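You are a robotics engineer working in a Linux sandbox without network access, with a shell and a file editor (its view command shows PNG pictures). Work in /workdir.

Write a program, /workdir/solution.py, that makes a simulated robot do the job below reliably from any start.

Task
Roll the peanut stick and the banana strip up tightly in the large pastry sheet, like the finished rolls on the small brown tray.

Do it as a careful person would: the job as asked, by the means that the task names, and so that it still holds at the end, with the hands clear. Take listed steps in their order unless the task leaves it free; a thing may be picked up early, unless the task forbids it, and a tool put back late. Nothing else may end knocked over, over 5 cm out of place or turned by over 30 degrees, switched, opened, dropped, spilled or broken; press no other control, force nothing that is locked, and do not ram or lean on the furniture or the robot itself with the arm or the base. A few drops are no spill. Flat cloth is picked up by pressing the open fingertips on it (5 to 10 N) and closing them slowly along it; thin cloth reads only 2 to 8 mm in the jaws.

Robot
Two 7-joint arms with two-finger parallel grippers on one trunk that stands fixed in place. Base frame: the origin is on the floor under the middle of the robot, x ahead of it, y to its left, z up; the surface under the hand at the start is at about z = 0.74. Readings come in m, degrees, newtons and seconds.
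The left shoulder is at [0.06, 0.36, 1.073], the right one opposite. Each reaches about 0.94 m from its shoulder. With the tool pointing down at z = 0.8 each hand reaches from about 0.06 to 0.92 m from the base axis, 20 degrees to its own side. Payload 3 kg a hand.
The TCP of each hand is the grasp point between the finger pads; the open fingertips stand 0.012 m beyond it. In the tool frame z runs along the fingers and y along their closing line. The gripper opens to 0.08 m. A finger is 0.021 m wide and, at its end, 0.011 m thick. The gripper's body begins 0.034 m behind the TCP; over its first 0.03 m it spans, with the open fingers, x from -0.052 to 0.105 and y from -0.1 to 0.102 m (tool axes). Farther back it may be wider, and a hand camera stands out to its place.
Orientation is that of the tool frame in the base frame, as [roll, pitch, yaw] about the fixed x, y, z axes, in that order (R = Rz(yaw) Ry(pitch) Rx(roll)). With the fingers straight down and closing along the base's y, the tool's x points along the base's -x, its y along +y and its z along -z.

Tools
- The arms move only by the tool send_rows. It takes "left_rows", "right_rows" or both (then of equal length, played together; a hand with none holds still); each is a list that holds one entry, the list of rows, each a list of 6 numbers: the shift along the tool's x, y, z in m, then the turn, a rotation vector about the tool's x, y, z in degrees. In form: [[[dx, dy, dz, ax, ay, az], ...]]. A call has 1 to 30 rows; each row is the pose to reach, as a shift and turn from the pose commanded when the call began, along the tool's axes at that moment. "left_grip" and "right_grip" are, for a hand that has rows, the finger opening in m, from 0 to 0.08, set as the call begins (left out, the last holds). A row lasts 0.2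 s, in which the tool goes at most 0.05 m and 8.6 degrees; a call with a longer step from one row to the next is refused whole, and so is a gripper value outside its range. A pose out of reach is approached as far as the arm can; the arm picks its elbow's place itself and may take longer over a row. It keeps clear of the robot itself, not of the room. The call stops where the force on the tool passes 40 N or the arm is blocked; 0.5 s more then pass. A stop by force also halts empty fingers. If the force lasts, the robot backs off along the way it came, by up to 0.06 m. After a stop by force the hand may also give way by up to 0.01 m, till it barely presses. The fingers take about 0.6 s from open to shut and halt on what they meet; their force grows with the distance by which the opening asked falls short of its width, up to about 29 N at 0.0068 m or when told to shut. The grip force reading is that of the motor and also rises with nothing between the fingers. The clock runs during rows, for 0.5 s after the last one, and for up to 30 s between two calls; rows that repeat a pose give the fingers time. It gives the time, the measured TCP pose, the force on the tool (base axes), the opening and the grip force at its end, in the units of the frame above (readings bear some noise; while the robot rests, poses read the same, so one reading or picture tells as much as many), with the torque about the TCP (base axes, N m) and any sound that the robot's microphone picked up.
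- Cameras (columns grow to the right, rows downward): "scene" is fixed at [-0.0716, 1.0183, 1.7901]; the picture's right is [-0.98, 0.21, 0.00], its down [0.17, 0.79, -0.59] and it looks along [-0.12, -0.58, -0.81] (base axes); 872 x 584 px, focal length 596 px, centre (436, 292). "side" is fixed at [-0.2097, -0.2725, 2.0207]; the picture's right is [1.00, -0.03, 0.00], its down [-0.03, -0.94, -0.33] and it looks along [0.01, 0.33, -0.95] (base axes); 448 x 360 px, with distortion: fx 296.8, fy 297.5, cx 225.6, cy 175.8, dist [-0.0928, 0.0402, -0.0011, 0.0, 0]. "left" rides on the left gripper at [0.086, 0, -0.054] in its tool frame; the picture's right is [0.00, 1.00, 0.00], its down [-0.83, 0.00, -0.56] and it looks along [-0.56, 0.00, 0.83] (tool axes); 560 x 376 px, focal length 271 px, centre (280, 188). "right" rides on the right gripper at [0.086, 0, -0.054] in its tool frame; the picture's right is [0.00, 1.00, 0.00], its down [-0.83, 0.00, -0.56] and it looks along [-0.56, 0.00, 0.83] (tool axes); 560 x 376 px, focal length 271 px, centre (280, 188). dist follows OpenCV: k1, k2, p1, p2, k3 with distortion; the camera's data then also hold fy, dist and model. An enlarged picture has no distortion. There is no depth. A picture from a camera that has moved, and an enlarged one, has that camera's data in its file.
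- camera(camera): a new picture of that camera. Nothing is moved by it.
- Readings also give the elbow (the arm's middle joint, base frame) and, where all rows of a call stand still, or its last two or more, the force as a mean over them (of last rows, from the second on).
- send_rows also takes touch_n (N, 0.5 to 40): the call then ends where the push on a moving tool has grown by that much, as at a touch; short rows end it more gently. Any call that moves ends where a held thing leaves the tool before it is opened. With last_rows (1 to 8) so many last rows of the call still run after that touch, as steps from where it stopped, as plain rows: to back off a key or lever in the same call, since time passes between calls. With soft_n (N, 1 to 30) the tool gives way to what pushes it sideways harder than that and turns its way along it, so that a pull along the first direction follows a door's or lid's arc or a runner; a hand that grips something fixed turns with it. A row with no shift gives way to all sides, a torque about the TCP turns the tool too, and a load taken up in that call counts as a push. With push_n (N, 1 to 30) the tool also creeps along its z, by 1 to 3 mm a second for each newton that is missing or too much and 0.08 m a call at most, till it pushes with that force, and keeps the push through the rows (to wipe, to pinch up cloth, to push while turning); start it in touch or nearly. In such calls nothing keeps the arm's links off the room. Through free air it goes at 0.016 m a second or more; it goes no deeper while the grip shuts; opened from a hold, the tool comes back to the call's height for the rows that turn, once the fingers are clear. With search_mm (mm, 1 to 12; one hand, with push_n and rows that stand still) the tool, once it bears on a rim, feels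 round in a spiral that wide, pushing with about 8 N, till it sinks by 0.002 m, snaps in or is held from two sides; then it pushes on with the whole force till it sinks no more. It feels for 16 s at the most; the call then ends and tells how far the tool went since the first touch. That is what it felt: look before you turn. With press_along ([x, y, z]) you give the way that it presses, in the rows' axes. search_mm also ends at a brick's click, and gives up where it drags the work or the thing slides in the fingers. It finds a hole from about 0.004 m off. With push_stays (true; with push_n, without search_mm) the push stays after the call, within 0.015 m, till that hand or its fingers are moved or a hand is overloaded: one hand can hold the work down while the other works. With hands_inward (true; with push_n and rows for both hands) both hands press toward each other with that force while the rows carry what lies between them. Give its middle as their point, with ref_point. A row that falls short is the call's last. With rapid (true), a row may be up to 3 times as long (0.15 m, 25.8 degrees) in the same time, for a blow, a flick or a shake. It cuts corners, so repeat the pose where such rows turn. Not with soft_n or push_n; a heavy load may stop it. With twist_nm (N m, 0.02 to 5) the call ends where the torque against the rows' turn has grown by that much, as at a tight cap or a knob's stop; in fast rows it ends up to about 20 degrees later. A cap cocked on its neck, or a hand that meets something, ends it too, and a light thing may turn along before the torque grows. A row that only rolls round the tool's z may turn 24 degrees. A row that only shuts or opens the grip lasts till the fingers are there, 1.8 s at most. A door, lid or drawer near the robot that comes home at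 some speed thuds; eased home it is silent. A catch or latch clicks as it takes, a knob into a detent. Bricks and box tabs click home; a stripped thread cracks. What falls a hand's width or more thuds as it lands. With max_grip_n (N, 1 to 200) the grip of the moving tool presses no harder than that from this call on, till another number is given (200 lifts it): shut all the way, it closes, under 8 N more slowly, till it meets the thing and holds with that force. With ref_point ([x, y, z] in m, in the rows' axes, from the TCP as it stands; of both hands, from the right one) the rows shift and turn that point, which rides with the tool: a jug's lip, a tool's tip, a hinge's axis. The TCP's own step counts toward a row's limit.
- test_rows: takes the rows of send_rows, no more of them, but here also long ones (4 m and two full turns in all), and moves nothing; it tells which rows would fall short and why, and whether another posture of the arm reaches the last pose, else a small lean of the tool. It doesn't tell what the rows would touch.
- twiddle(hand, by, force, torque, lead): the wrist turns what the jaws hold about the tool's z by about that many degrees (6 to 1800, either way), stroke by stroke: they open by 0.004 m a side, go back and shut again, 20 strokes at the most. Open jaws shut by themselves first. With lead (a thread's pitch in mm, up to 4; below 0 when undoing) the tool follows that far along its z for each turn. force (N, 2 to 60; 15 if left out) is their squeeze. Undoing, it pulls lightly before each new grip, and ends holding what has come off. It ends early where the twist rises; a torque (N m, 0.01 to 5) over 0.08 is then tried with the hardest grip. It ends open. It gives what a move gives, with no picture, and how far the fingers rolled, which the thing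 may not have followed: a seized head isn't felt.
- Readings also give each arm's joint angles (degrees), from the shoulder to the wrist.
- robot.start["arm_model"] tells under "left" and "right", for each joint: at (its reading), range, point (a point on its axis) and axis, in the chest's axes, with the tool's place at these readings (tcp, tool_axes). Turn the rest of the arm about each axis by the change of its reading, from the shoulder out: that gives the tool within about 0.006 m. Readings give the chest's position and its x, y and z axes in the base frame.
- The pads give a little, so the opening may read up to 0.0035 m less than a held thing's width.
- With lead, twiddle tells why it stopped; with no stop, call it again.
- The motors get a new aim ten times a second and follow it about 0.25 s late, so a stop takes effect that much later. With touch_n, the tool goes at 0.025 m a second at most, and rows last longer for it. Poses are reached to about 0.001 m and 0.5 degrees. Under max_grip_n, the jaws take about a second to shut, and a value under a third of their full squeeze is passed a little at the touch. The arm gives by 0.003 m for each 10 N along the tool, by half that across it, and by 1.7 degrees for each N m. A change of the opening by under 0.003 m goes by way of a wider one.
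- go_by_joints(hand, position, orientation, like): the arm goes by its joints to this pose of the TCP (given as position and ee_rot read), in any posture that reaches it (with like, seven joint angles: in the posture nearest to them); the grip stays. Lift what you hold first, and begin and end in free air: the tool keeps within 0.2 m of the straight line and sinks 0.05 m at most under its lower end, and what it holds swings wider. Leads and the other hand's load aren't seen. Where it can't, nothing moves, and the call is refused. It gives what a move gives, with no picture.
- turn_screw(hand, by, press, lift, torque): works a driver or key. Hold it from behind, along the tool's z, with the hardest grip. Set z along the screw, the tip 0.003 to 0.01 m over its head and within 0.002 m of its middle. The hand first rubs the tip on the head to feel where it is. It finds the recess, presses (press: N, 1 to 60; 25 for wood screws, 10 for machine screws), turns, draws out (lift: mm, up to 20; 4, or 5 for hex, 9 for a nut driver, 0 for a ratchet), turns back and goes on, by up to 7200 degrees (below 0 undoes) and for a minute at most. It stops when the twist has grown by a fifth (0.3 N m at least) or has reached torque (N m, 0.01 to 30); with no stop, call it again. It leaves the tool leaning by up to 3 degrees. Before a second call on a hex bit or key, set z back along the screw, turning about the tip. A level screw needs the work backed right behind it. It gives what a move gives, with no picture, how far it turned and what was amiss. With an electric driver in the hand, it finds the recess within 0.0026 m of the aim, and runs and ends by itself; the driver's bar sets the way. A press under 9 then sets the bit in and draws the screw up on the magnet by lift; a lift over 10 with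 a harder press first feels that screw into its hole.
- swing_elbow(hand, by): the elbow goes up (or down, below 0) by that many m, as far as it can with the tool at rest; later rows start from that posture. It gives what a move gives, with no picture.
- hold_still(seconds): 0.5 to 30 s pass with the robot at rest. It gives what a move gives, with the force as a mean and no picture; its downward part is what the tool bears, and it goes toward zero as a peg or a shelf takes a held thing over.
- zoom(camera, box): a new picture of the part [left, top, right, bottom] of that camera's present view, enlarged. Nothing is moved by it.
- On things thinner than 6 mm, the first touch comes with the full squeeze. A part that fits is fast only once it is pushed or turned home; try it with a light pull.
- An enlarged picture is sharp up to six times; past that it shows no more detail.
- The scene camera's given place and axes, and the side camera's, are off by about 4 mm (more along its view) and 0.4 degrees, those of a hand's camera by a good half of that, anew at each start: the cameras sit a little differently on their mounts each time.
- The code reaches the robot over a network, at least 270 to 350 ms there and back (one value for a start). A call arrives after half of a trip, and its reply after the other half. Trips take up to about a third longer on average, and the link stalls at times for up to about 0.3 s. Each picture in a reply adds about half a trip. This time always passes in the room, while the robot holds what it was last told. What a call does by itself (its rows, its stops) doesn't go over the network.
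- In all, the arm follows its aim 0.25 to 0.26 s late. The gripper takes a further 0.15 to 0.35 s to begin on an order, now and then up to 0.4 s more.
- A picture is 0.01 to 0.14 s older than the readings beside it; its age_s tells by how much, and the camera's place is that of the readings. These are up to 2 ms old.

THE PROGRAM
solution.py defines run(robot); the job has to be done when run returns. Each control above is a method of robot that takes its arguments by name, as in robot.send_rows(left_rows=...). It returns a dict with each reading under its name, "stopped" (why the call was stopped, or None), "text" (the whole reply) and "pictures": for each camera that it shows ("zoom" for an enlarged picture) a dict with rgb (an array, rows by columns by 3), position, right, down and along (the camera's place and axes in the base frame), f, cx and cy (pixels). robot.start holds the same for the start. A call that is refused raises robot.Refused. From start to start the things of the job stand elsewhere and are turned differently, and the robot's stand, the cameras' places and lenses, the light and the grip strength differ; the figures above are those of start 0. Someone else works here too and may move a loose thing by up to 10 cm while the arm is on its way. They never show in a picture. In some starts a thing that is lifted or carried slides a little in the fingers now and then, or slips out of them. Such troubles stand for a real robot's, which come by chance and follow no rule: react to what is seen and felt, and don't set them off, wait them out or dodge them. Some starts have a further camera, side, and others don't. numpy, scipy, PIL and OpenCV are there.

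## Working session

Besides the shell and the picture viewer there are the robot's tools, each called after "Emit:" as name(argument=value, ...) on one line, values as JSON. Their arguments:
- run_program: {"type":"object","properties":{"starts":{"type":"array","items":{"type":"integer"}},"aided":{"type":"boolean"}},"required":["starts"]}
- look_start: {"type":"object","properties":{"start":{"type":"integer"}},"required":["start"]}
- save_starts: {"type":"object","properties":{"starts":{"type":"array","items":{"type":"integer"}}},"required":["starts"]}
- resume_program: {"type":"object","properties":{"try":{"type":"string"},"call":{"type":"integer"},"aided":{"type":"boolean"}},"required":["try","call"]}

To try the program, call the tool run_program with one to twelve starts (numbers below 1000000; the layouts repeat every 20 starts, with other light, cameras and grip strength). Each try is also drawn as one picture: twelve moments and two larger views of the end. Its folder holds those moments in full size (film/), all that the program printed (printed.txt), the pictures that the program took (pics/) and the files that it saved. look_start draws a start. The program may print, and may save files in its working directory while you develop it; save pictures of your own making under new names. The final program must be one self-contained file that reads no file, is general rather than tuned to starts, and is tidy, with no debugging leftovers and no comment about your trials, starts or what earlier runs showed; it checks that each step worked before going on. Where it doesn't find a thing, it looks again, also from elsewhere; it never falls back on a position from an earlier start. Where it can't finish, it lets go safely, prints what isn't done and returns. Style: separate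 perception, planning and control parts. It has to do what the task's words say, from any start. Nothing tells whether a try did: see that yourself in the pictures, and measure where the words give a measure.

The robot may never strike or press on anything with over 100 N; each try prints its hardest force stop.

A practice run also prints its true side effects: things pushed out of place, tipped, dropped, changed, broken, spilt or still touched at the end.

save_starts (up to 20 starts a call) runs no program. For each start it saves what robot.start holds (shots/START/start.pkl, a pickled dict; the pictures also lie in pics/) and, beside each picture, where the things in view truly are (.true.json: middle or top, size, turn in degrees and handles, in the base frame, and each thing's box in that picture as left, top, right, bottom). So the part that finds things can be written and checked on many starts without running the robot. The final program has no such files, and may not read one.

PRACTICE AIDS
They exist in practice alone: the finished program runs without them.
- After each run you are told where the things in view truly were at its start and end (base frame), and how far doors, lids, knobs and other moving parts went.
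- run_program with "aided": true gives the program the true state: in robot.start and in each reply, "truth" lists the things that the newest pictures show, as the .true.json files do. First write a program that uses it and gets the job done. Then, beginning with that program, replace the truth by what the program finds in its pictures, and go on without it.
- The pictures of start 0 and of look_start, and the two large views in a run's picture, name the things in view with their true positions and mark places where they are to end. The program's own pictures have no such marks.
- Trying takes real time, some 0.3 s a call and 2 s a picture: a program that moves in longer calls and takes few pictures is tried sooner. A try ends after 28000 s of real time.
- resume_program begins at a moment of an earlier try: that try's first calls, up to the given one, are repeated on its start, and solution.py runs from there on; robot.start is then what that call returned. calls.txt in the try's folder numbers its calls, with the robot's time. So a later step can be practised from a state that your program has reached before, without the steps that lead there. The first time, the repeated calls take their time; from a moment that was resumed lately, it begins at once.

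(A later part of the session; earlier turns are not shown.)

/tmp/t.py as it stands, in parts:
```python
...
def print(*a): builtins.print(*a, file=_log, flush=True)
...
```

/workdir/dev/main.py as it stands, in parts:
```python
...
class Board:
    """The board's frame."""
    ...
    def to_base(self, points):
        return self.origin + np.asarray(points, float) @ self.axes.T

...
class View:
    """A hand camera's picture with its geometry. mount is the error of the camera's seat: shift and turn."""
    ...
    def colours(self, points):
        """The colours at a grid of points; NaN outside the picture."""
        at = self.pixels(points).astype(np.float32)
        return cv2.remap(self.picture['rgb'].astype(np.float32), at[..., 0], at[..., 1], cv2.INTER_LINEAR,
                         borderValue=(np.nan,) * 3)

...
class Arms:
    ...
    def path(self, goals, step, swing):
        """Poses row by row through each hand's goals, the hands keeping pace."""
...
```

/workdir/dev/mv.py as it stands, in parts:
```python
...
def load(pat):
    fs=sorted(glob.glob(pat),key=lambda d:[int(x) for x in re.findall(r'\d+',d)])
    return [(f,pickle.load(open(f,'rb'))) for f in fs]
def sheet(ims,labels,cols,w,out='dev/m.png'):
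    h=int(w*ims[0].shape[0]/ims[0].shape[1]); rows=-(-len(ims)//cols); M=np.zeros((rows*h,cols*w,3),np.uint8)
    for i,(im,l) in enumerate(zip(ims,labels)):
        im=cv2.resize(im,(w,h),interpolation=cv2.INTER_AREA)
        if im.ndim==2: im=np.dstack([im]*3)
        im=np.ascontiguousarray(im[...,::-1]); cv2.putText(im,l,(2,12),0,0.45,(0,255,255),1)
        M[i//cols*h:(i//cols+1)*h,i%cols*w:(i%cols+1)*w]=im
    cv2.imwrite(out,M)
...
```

View /workdir/dev/m.png

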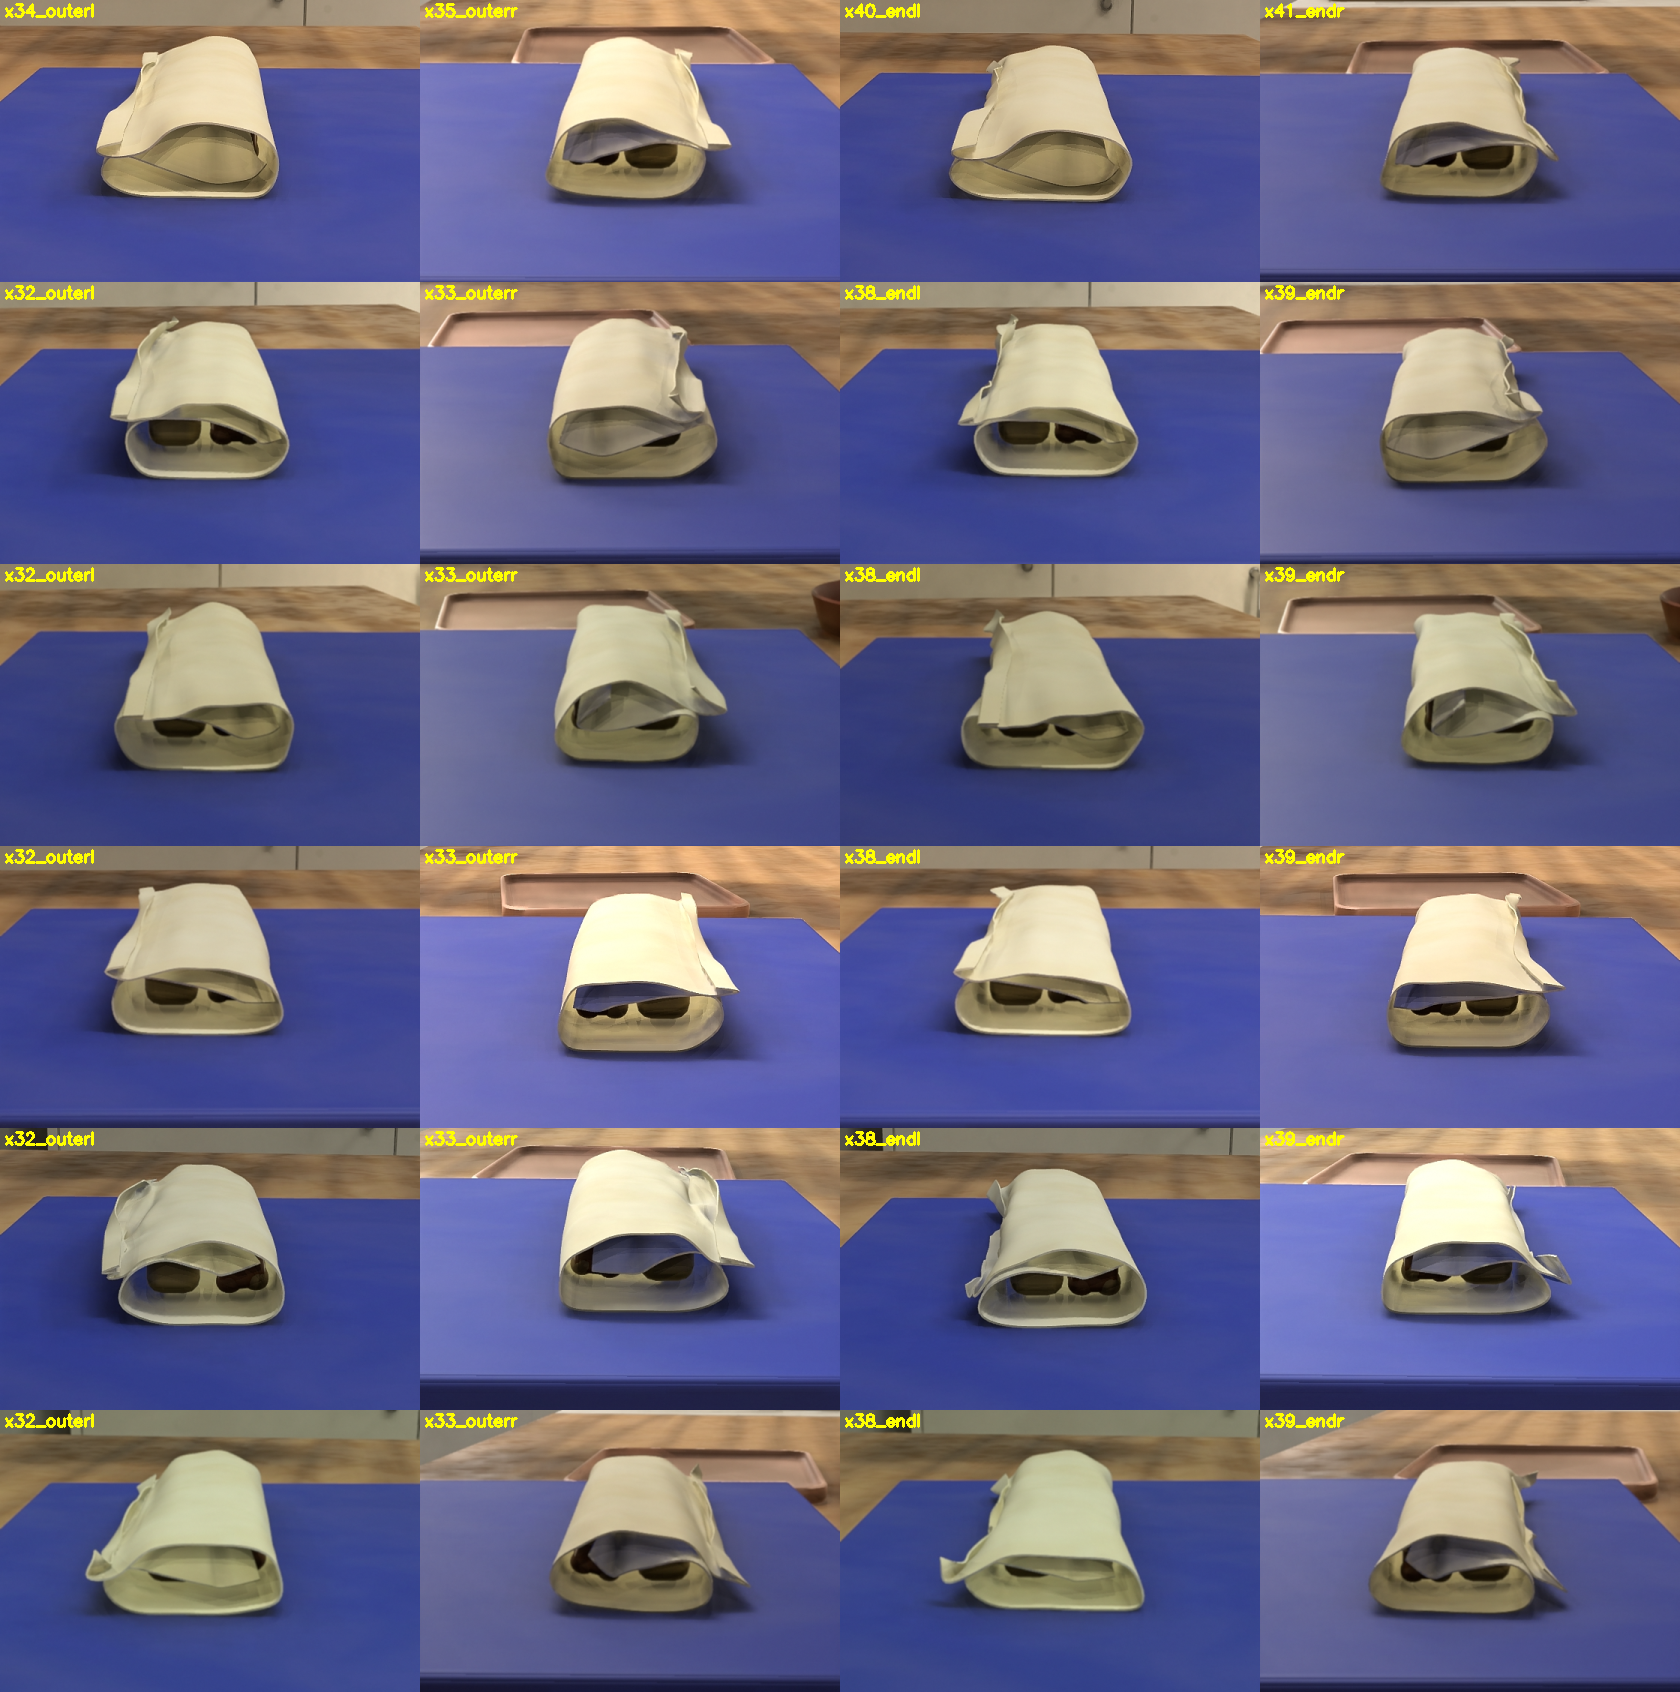

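View /workdir/runs/041_start730/film.png

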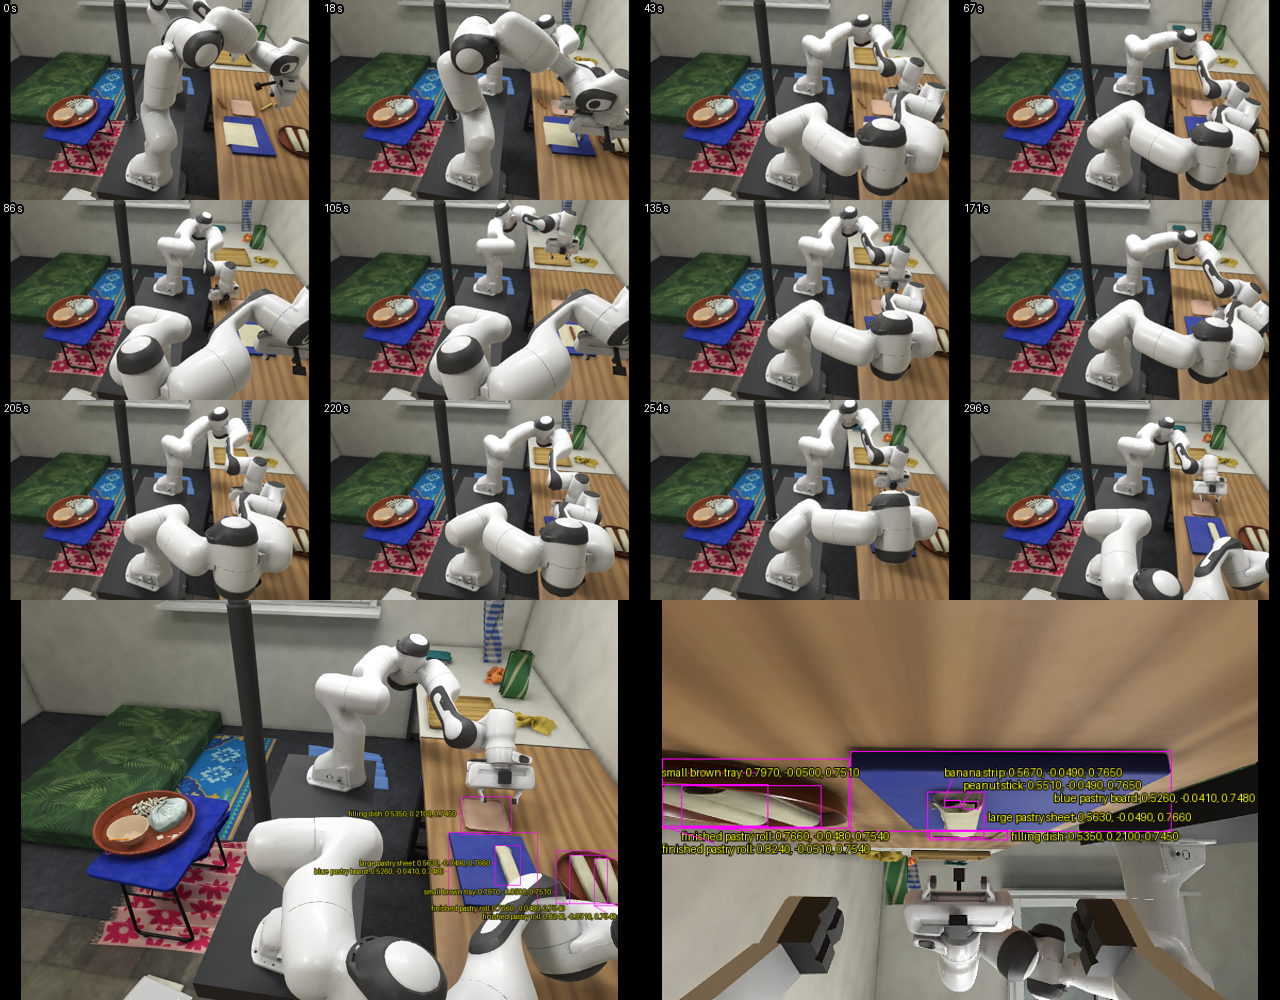

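```bash
cd /workdir; cat dev/mv.py; ls runs/041_start730 runs/041_start730/film
```

```text
import sys,glob,pickle,cv2,numpy as np,re
def load(pat):
    fs=sorted(glob.glob(pat),key=lambda d:[int(x) for x in re.findall(r'\d+',d)])
    return [(f,pickle.load(open(f,'rb'))) for f in fs]
def sheet(ims,labels,cols,w,out='dev/m.png'):
    h=int(w*ims[0].shape[0]/ims[0].shape[1]); rows=-(-len(ims)//cols); M=np.zeros((rows*h,cols*w,3),np.uint8)
    for i,(im,l) in enumerate(zip(ims,labels)):
        im=cv2.resize(im,(w,h),interpolation=cv2.INTER_AREA)
        if im.ndim==2: im=np.dstack([im]*3)
        im=np.ascontiguousarray(im[...,::-1]); cv2.putText(im,l,(2,12),0,0.45,(0,255,255),1)
        M[i//cols*h:(i//cols+1)*h,i%cols*w:(i%cols+1)*w]=im
    cv2.imwrite(out,M)
def lab(f): return f.split('/')[1].split('start')[1]+' '+f.split('/')[2][1:-4]
if __name__=='__main__':
    D=load(sys.argv[1]); sheet([d['pic']['rgb'] for f,d in D],[lab(f) for f,d in D],int(sys.argv[2]),int(sys.argv[3]))
runs/041_start730:
calls.log
calls.txt
film
film.png
log.txt
pics
printed.txt
solution.py
v01_searchboard_left.pkl
v02_findboard_left.pkl
v03_findboard_left.pkl
v04_findboard_right.pkl
v05_findboard_right.pkl
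v06_findboard_left.pkl
v07_findboard_right.pkl
v08_slideout_left.pkl
v09_slideout_right.pkl
v10_slideout_left.pkl
v11_slideout_right.pkl
v12_slideout_left.pkl
v13_slideout_right.pkl
v14_searchstickpe_left.pkl
v15_laype_left.pkl
v16_laype_left.pkl
v17_searchstickba_left.pkl
v18_layba_left.pkl
v19_layba_left.pkl
v20_slideout_left.pkl
v21_slideout_right.pkl
v22_windfarflap_left.pkl
v23_windfarflap_right.pkl
v24_firmbundle_left.pkl
v25_firmbundle_right.pkl
v26_windnearflap_left.pkl
v27_windnearflap_right.pkl
v28_windnearflap_left.pkl
v29_windnearflap_right.pkl
v30_None_left.pkl
v31_None_right.pkl
v34_firmroll_left.pkl
v35_firmroll_right.pkl
v36_end_left.pkl
v37_end_right.pkl
x32_outerl.png
x33_outerr.png
x38_endl.png
x39_endr.png

runs/041_start730/film:
00_0s.png
01_18s.png
02_43s.png
03_67s.png
04_86s.png
05_105s.png
06_135s.png
07_171s.png
08_205s.png
09_220s.png
10_254s.png
11_296s.png
```

```bash
cd /workdir; cat > dev/top.py <<'E'
import sys,glob,pickle,cv2,numpy as np
sys.path.insert(0,'dev'); from main import *; import mv
def top(fl,fr,u0=-0.03,u1=0.09,z=0.018):
    ds=[pickle.load(open(f,'rb')) for f in (fl,fr)]; B=Board(*ds[0]['board'])
    V=[View(d['pic'],d['mount'],d['wood']) for d in ds]
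    v,u=np.meshgrid(np.arange(0.115,-0.115,-0.0004),np.arange(u1,u0,-0.0004))
    P=B.to_base(np.dstack([u,v,0*u+z]))
    return np.nan_to_num(np.where((v>0)[...,None],V[0].colours(P),V[1].colours(P))).astype(np.uint8)
if __name__=='__main__':
    ims=[];labs=[]
    for d in sorted(glob.glob(sys.argv[1])):
        for tag in sys.argv[2].split(','):
            tag,_,k=tag.partition(':'); k=int(k or -1)
            L=sorted(glob.glob(f'{d}/v*_{tag}_left.pkl')); R=sorted(glob.glob(f'{d}/v*_{tag}_right.pkl'))
            if L and R: ims.append(top(L[k],R[k])); labs.append(d.split('start')[1]+' '+tag)
    mv.sheet(ims,labs,int(sys.argv[3]),int(sys.argv[4]))
E
python3 dev/top.py 'runs/041_*' windfarflap,windnearflap:0,firmroll,end 4 460
```

```text
(no output)
```

View /workdir/dev/m.png

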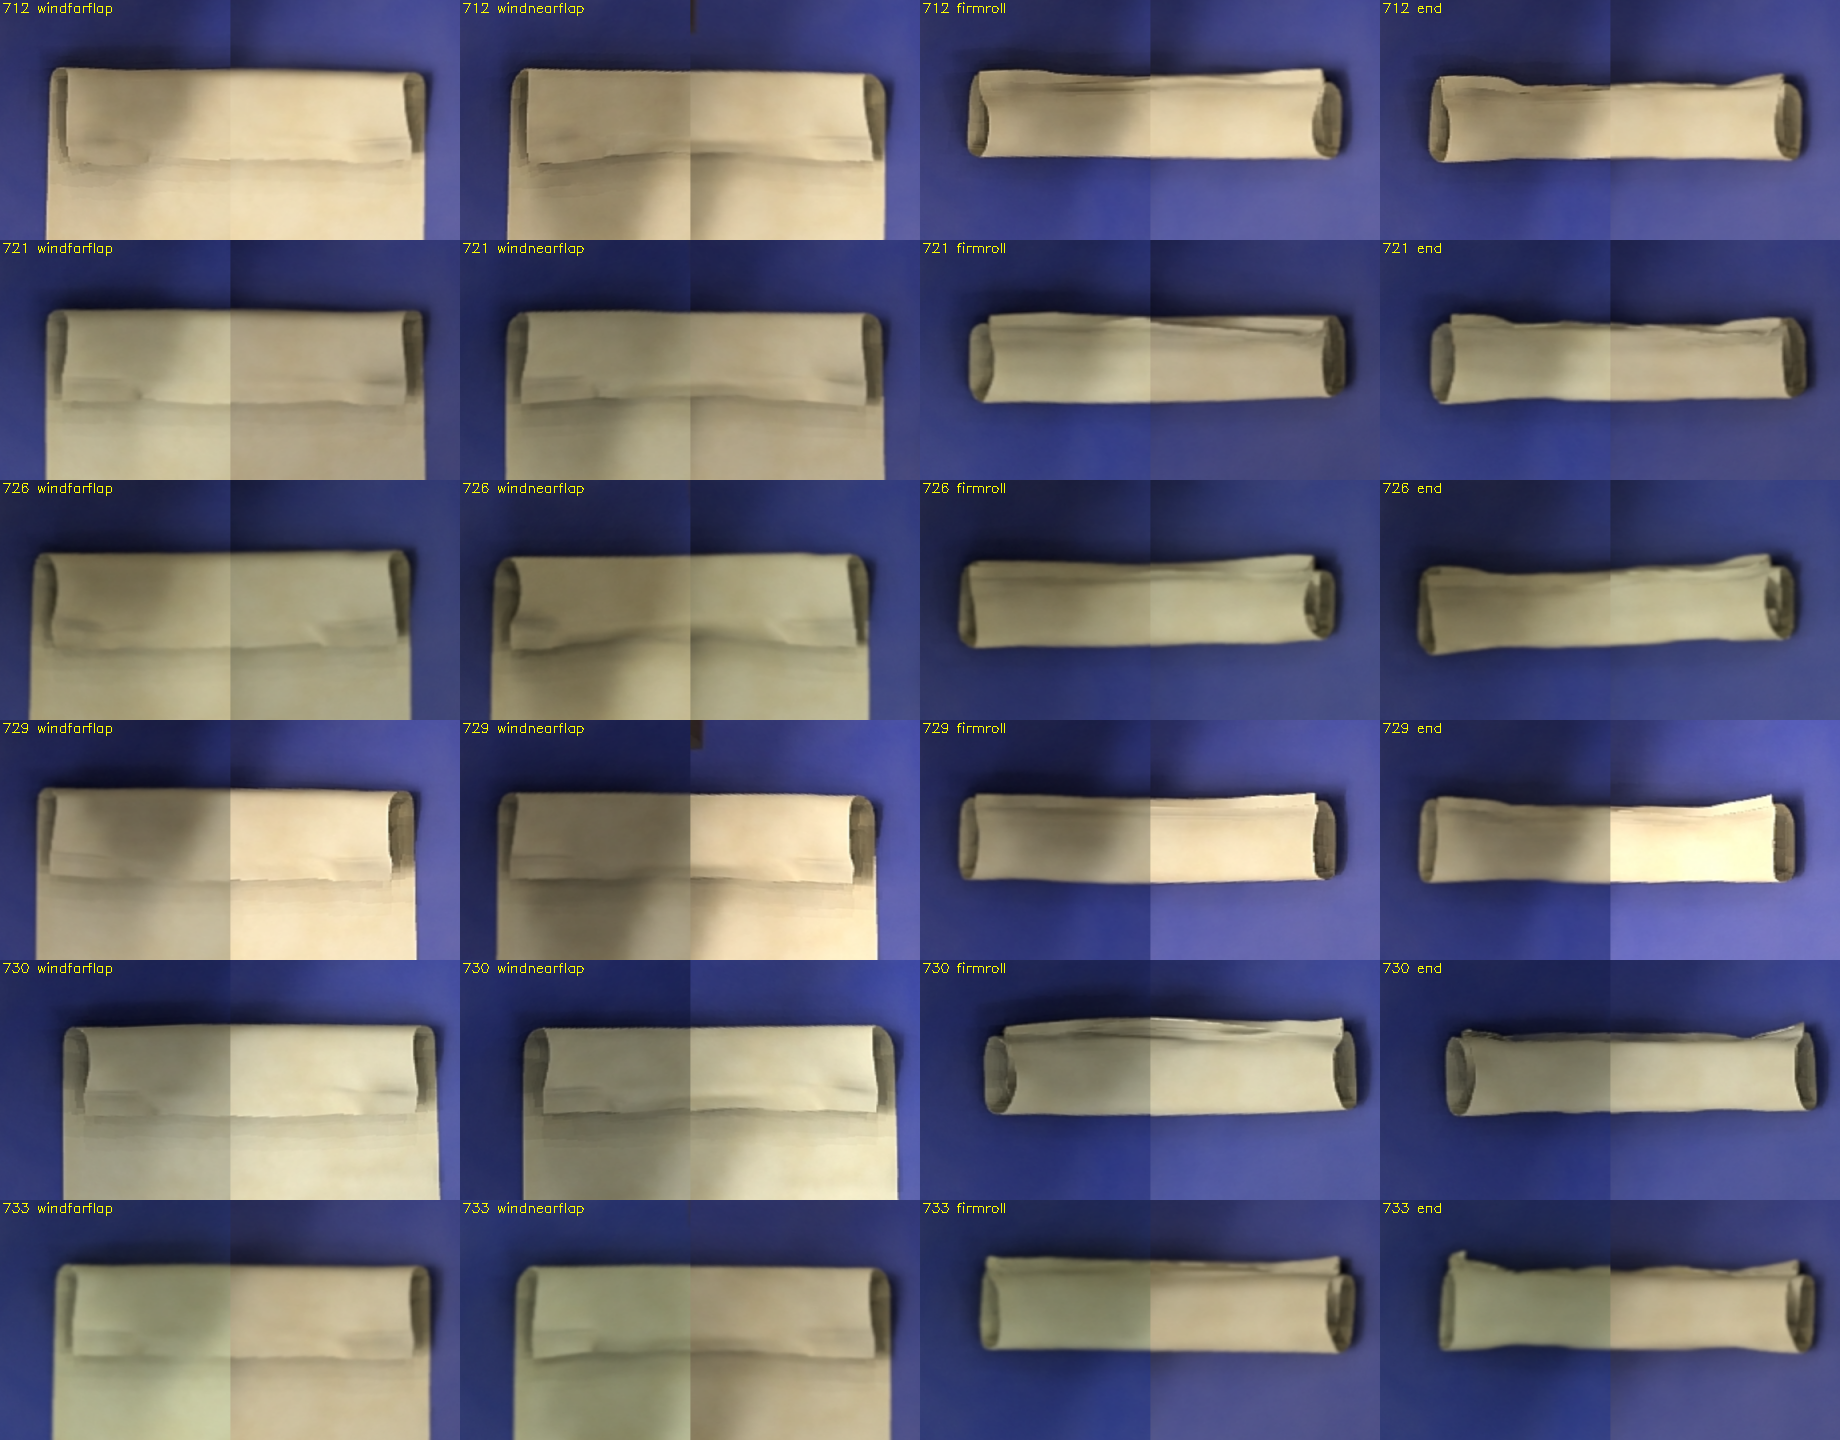

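```bash
cd /workdir; python3 - <<'E'
import glob,pickle,numpy as np,re,os
n=0
for d in sorted(glob.glob('runs/0[234]*_start*')):
    fs=sorted(glob.glob(d+'/v*.pkl'))
    if not fs: continue
    first={};msg=set(); picked=False
    for f in fs:
        try: t=pickle.load(open(f,'rb')).get('truth',{})
        except Exception: continue
        if not isinstance(t,dict): continue
        for k,v in t.items():
            c=np.array(v['centre']) if 'centre' in v else None
            if c is None or k=='finished pastry roll' or k=='large pastry sheet': continue
            first.setdefault(k,c)
            if np.linalg.norm(c-first[k])>0.012 and c[2]<0.76: msg.add((k,tuple(np.round((c-first[k])*1e3))))
    n+=1
    if msg: print(d,msg)
print(n)
E
ls runs | wc -l; grep -l "left the tool\|leaves the tool" runs/*/calls.log runs/*/log.txt 2>/dev/null
```

```text
55
153
runs/036_start653/calls.log
runs/009_start60/log.txt
runs/011_start100/log.txt
runs/015_start48/log.txt
runs/015_start8/log.txt
runs/021_start501/log.txt
runs/021_start511/log.txt
runs/036_start653/log.txt
```

```bash
cd /workdir; grep -h "left the tool\|leaves the tool" runs/*/log.txt | cut -c1-260; grep -n -B6 -A16 "left the tool" runs/036_start653/log.txt | cut -c1-200; for d in runs/03[3-9]* runs/04*; do grep -H "pick .*False" $d/log.txt 2>/dev/null| cut -c1-200; done; python3 - <<'E'
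import glob,pickle,numpy as np
d=pickle.load(open('/workdir/runs/041_start730/v15_laype_left.pkl','rb'))
for k,v in d['truth'].items(): print(k,v)
E
```

```text
STOP stopped in row 8 (right hand): the held thing left the tool; the commanded pose is now the measured one
STOP stopped in row 3 (right hand): the held thing left the tool; the commanded pose is now the measured one
STOP stopped in row 4 (right hand): the held thing left the tool; the commanded pose is now the measured one
STOP stopped in row 13 (right hand): the held thing left the tool; the commanded pose is now the measured one
[236]    MOVE FAILED stopped in row 3 (right hand): the held thing left the tool; the commanded pose is now the measured one [('left', array([ -3.7,  -0.2, -23.2])), ('right', array([ -3.4,  -0.3, -22. ]))] {'step': 0.015}
[233]    MOVE FAILED stopped in row 3 (left hand): the held thing left the tool; the commanded pose is now the measured one [('left', array([ -4.1,   0.6, -22.2])), ('right', array([ -2.4,  -0.2, -22.1]))] {'step': 0.015}
[246]    MOVE FAILED stopped in row 3 (left hand): the held thing left the tool; the commanded pose is now the measured one [('left', array([ -3.6,   1. , -21.4])), ('right', array([ -2.2,  -0.6, -21.2]))] {'step': 0.015}
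[259]    MOVE FAILED stopped in row 3 (left hand): the held thing left the tool; the commanded pose is now the measured one [('left', array([ -2.9,  -0.3, -24.4])), ('right', array([ -3.2,   0. , -23.4]))] {'step': 0.015}
[83]    MOVE FAILED stopped in row 12 (left hand): the held thing left the tool; the commanded pose is now the measured one [('left', array([ 0.4, -0.1,  1.8]))] {'step': 0.03}
8-[63] edge 1 -> Edge(v -6.5 u [120.0, 120.0]) 
9-[63] slide_out 1 -> (Edge(v -6.5 u [120.0, 120.0]), .) 
10-[67]    find peanut stick Stick([551.6 382.6 750. ] 101.9) err [-0.4  3.6  2. ] 0.9
11-[67] search_stick peanut stick -> Stick([551.6 382.6 750. ] 101.9) 
12-[71]    find peanut stick Stick([552.2 382.  750. ] 102.0) err [0.2 3.  2. ] 1.0
13-[78] pick left peanut stick Stick([551.6 382.6 750. ] 101.9) -> True w 0.0151 0.0799 gap 0.843
14:[83]    MOVE FAILED stopped in row 12 (left hand): the held thing left the tool; the commanded pose is now the measured one [('left', array([ 0.4, -0.1,  1.8]))] {'step': 0.03}
15-[83] put left 23.0 -6.5 -> None w 0.0 0.0799 gap 0.598
16-[86]    find peanut stick Stick([423.3  67.1 765. ] 98.3) err [0.3 1.1 0. ] 0.3
17-[90]    find peanut stick Stick([422.8  67.7 765. ] 98.5) err [-0.2  1.7  0. ] 0.5
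18-[97] pick left peanut stick Stick([423.3  67.1 765. ] 98.3) -> True w 0.0149 0.0799 gap 0.621
19-[104]    MOVE FAILED stopped in row 9 (left hand): the force on the tool changed by as much as was asked; the commanded pose now lies on the row's line, as far along as the tool got [('left', array
20-[104] put left 23.0 -6.5 -> None w 0.0149 0.0799 gap 0.607
21-[107]    find peanut stick Stick([414.9  49.  765. ] 97.4) err [-0.1  2.   0. ] 0.4
22-[107] lay peanut stick 23.0 -6.5 -> None 
23-[112]    find banana strip Stick([465.6 290.8 750. ] 74.7) err [ 0.6  0.8 -2. ] -0.3
24-[112] search_stick banana strip -> Stick([465.6 290.8 750. ] 74.7) 
25-[117]    find banana strip Stick([465.  289.8 750. ] 74.6) err [-0.  -0.2 -2. ] -0.4
26-[125] pick left banana strip Stick([465.6 290.8 750. ] 74.7) -> True w 0.015 0.0799 gap 0.788
27-[133]    MOVE FAILED stopped in row 8 (left hand): the force on the tool changed by as much as was asked; the commanded pose now lies on the row's line, as far along as the tool got [('left', array
28-[133] put left 57.0 -6.5 -> None w 0.015 0.0799 gap 0.607
29-[136]    find banana strip Stick([446.9  54.  765. ] 96.0) err [-0.1  2.   0. ] 0.0
30-[136] lay banana strip 57.0 -6.5 -> None 
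large pastry sheet {'name': 'large pastry sheet', 'centre': [0.561, -0.048, 0.756], 'corners': [[0.653, -0.124, 0.756], [0.641, 0.04, 0.756], [0.471, 0.03, 0.756], [0.484, -0.14, 0.756]], 'top_z': 0.757}
peanut stick {'name': 'peanut stick', 'centre': [0.4, 0.232, 0.748], 'size': [0.12, 0.016, 0.016], 'yaw': -69.0, 'tilt': 0, 'foot_top_z': [0.74, 0.756]}
banana strip {'name': 'banana strip', 'centre': [0.694, 0.234, 0.748], 'size': [0.12, 0.016, 0.016], 'yaw': 42.0, 'tilt': 0, 'foot_top_z': [0.74, 0.756]}
filling dish {'name': 'filling dish', 'centre': [0.535, 0.21, 0.745], 'size': [0.17, 0.14, 0.01], 'yaw': -90.0, 'tilt': 0, 'foot_top_z': [0.74, 0.75]}
blue pastry board {'name': 'blue pastry board', 'centre': [0.526, -0.041, 0.748], 'size': [0.28, 0.22, 0.016], 'yaw': -86.0, 'tilt': 0, 'foot_top_z': [0.74, 0.756]}
finished pastry roll {'name': 'finished pastry roll', 'centre': [0.824, -0.051, 0.754], 'size': [0.17, 0.036, 0.02], 'yaw': -96.0, 'tilt': 2, 'foot_top_z': [0.743, 0.765]}
small brown tray {'name': 'small brown tray', 'centre': [0.797, -0.05, 0.751], 'size': [0.22, 0.22, 0.023], 'yaw': -92.0, 'tilt': 0, 'foot_top_z': [0.74, 0.763]}
```

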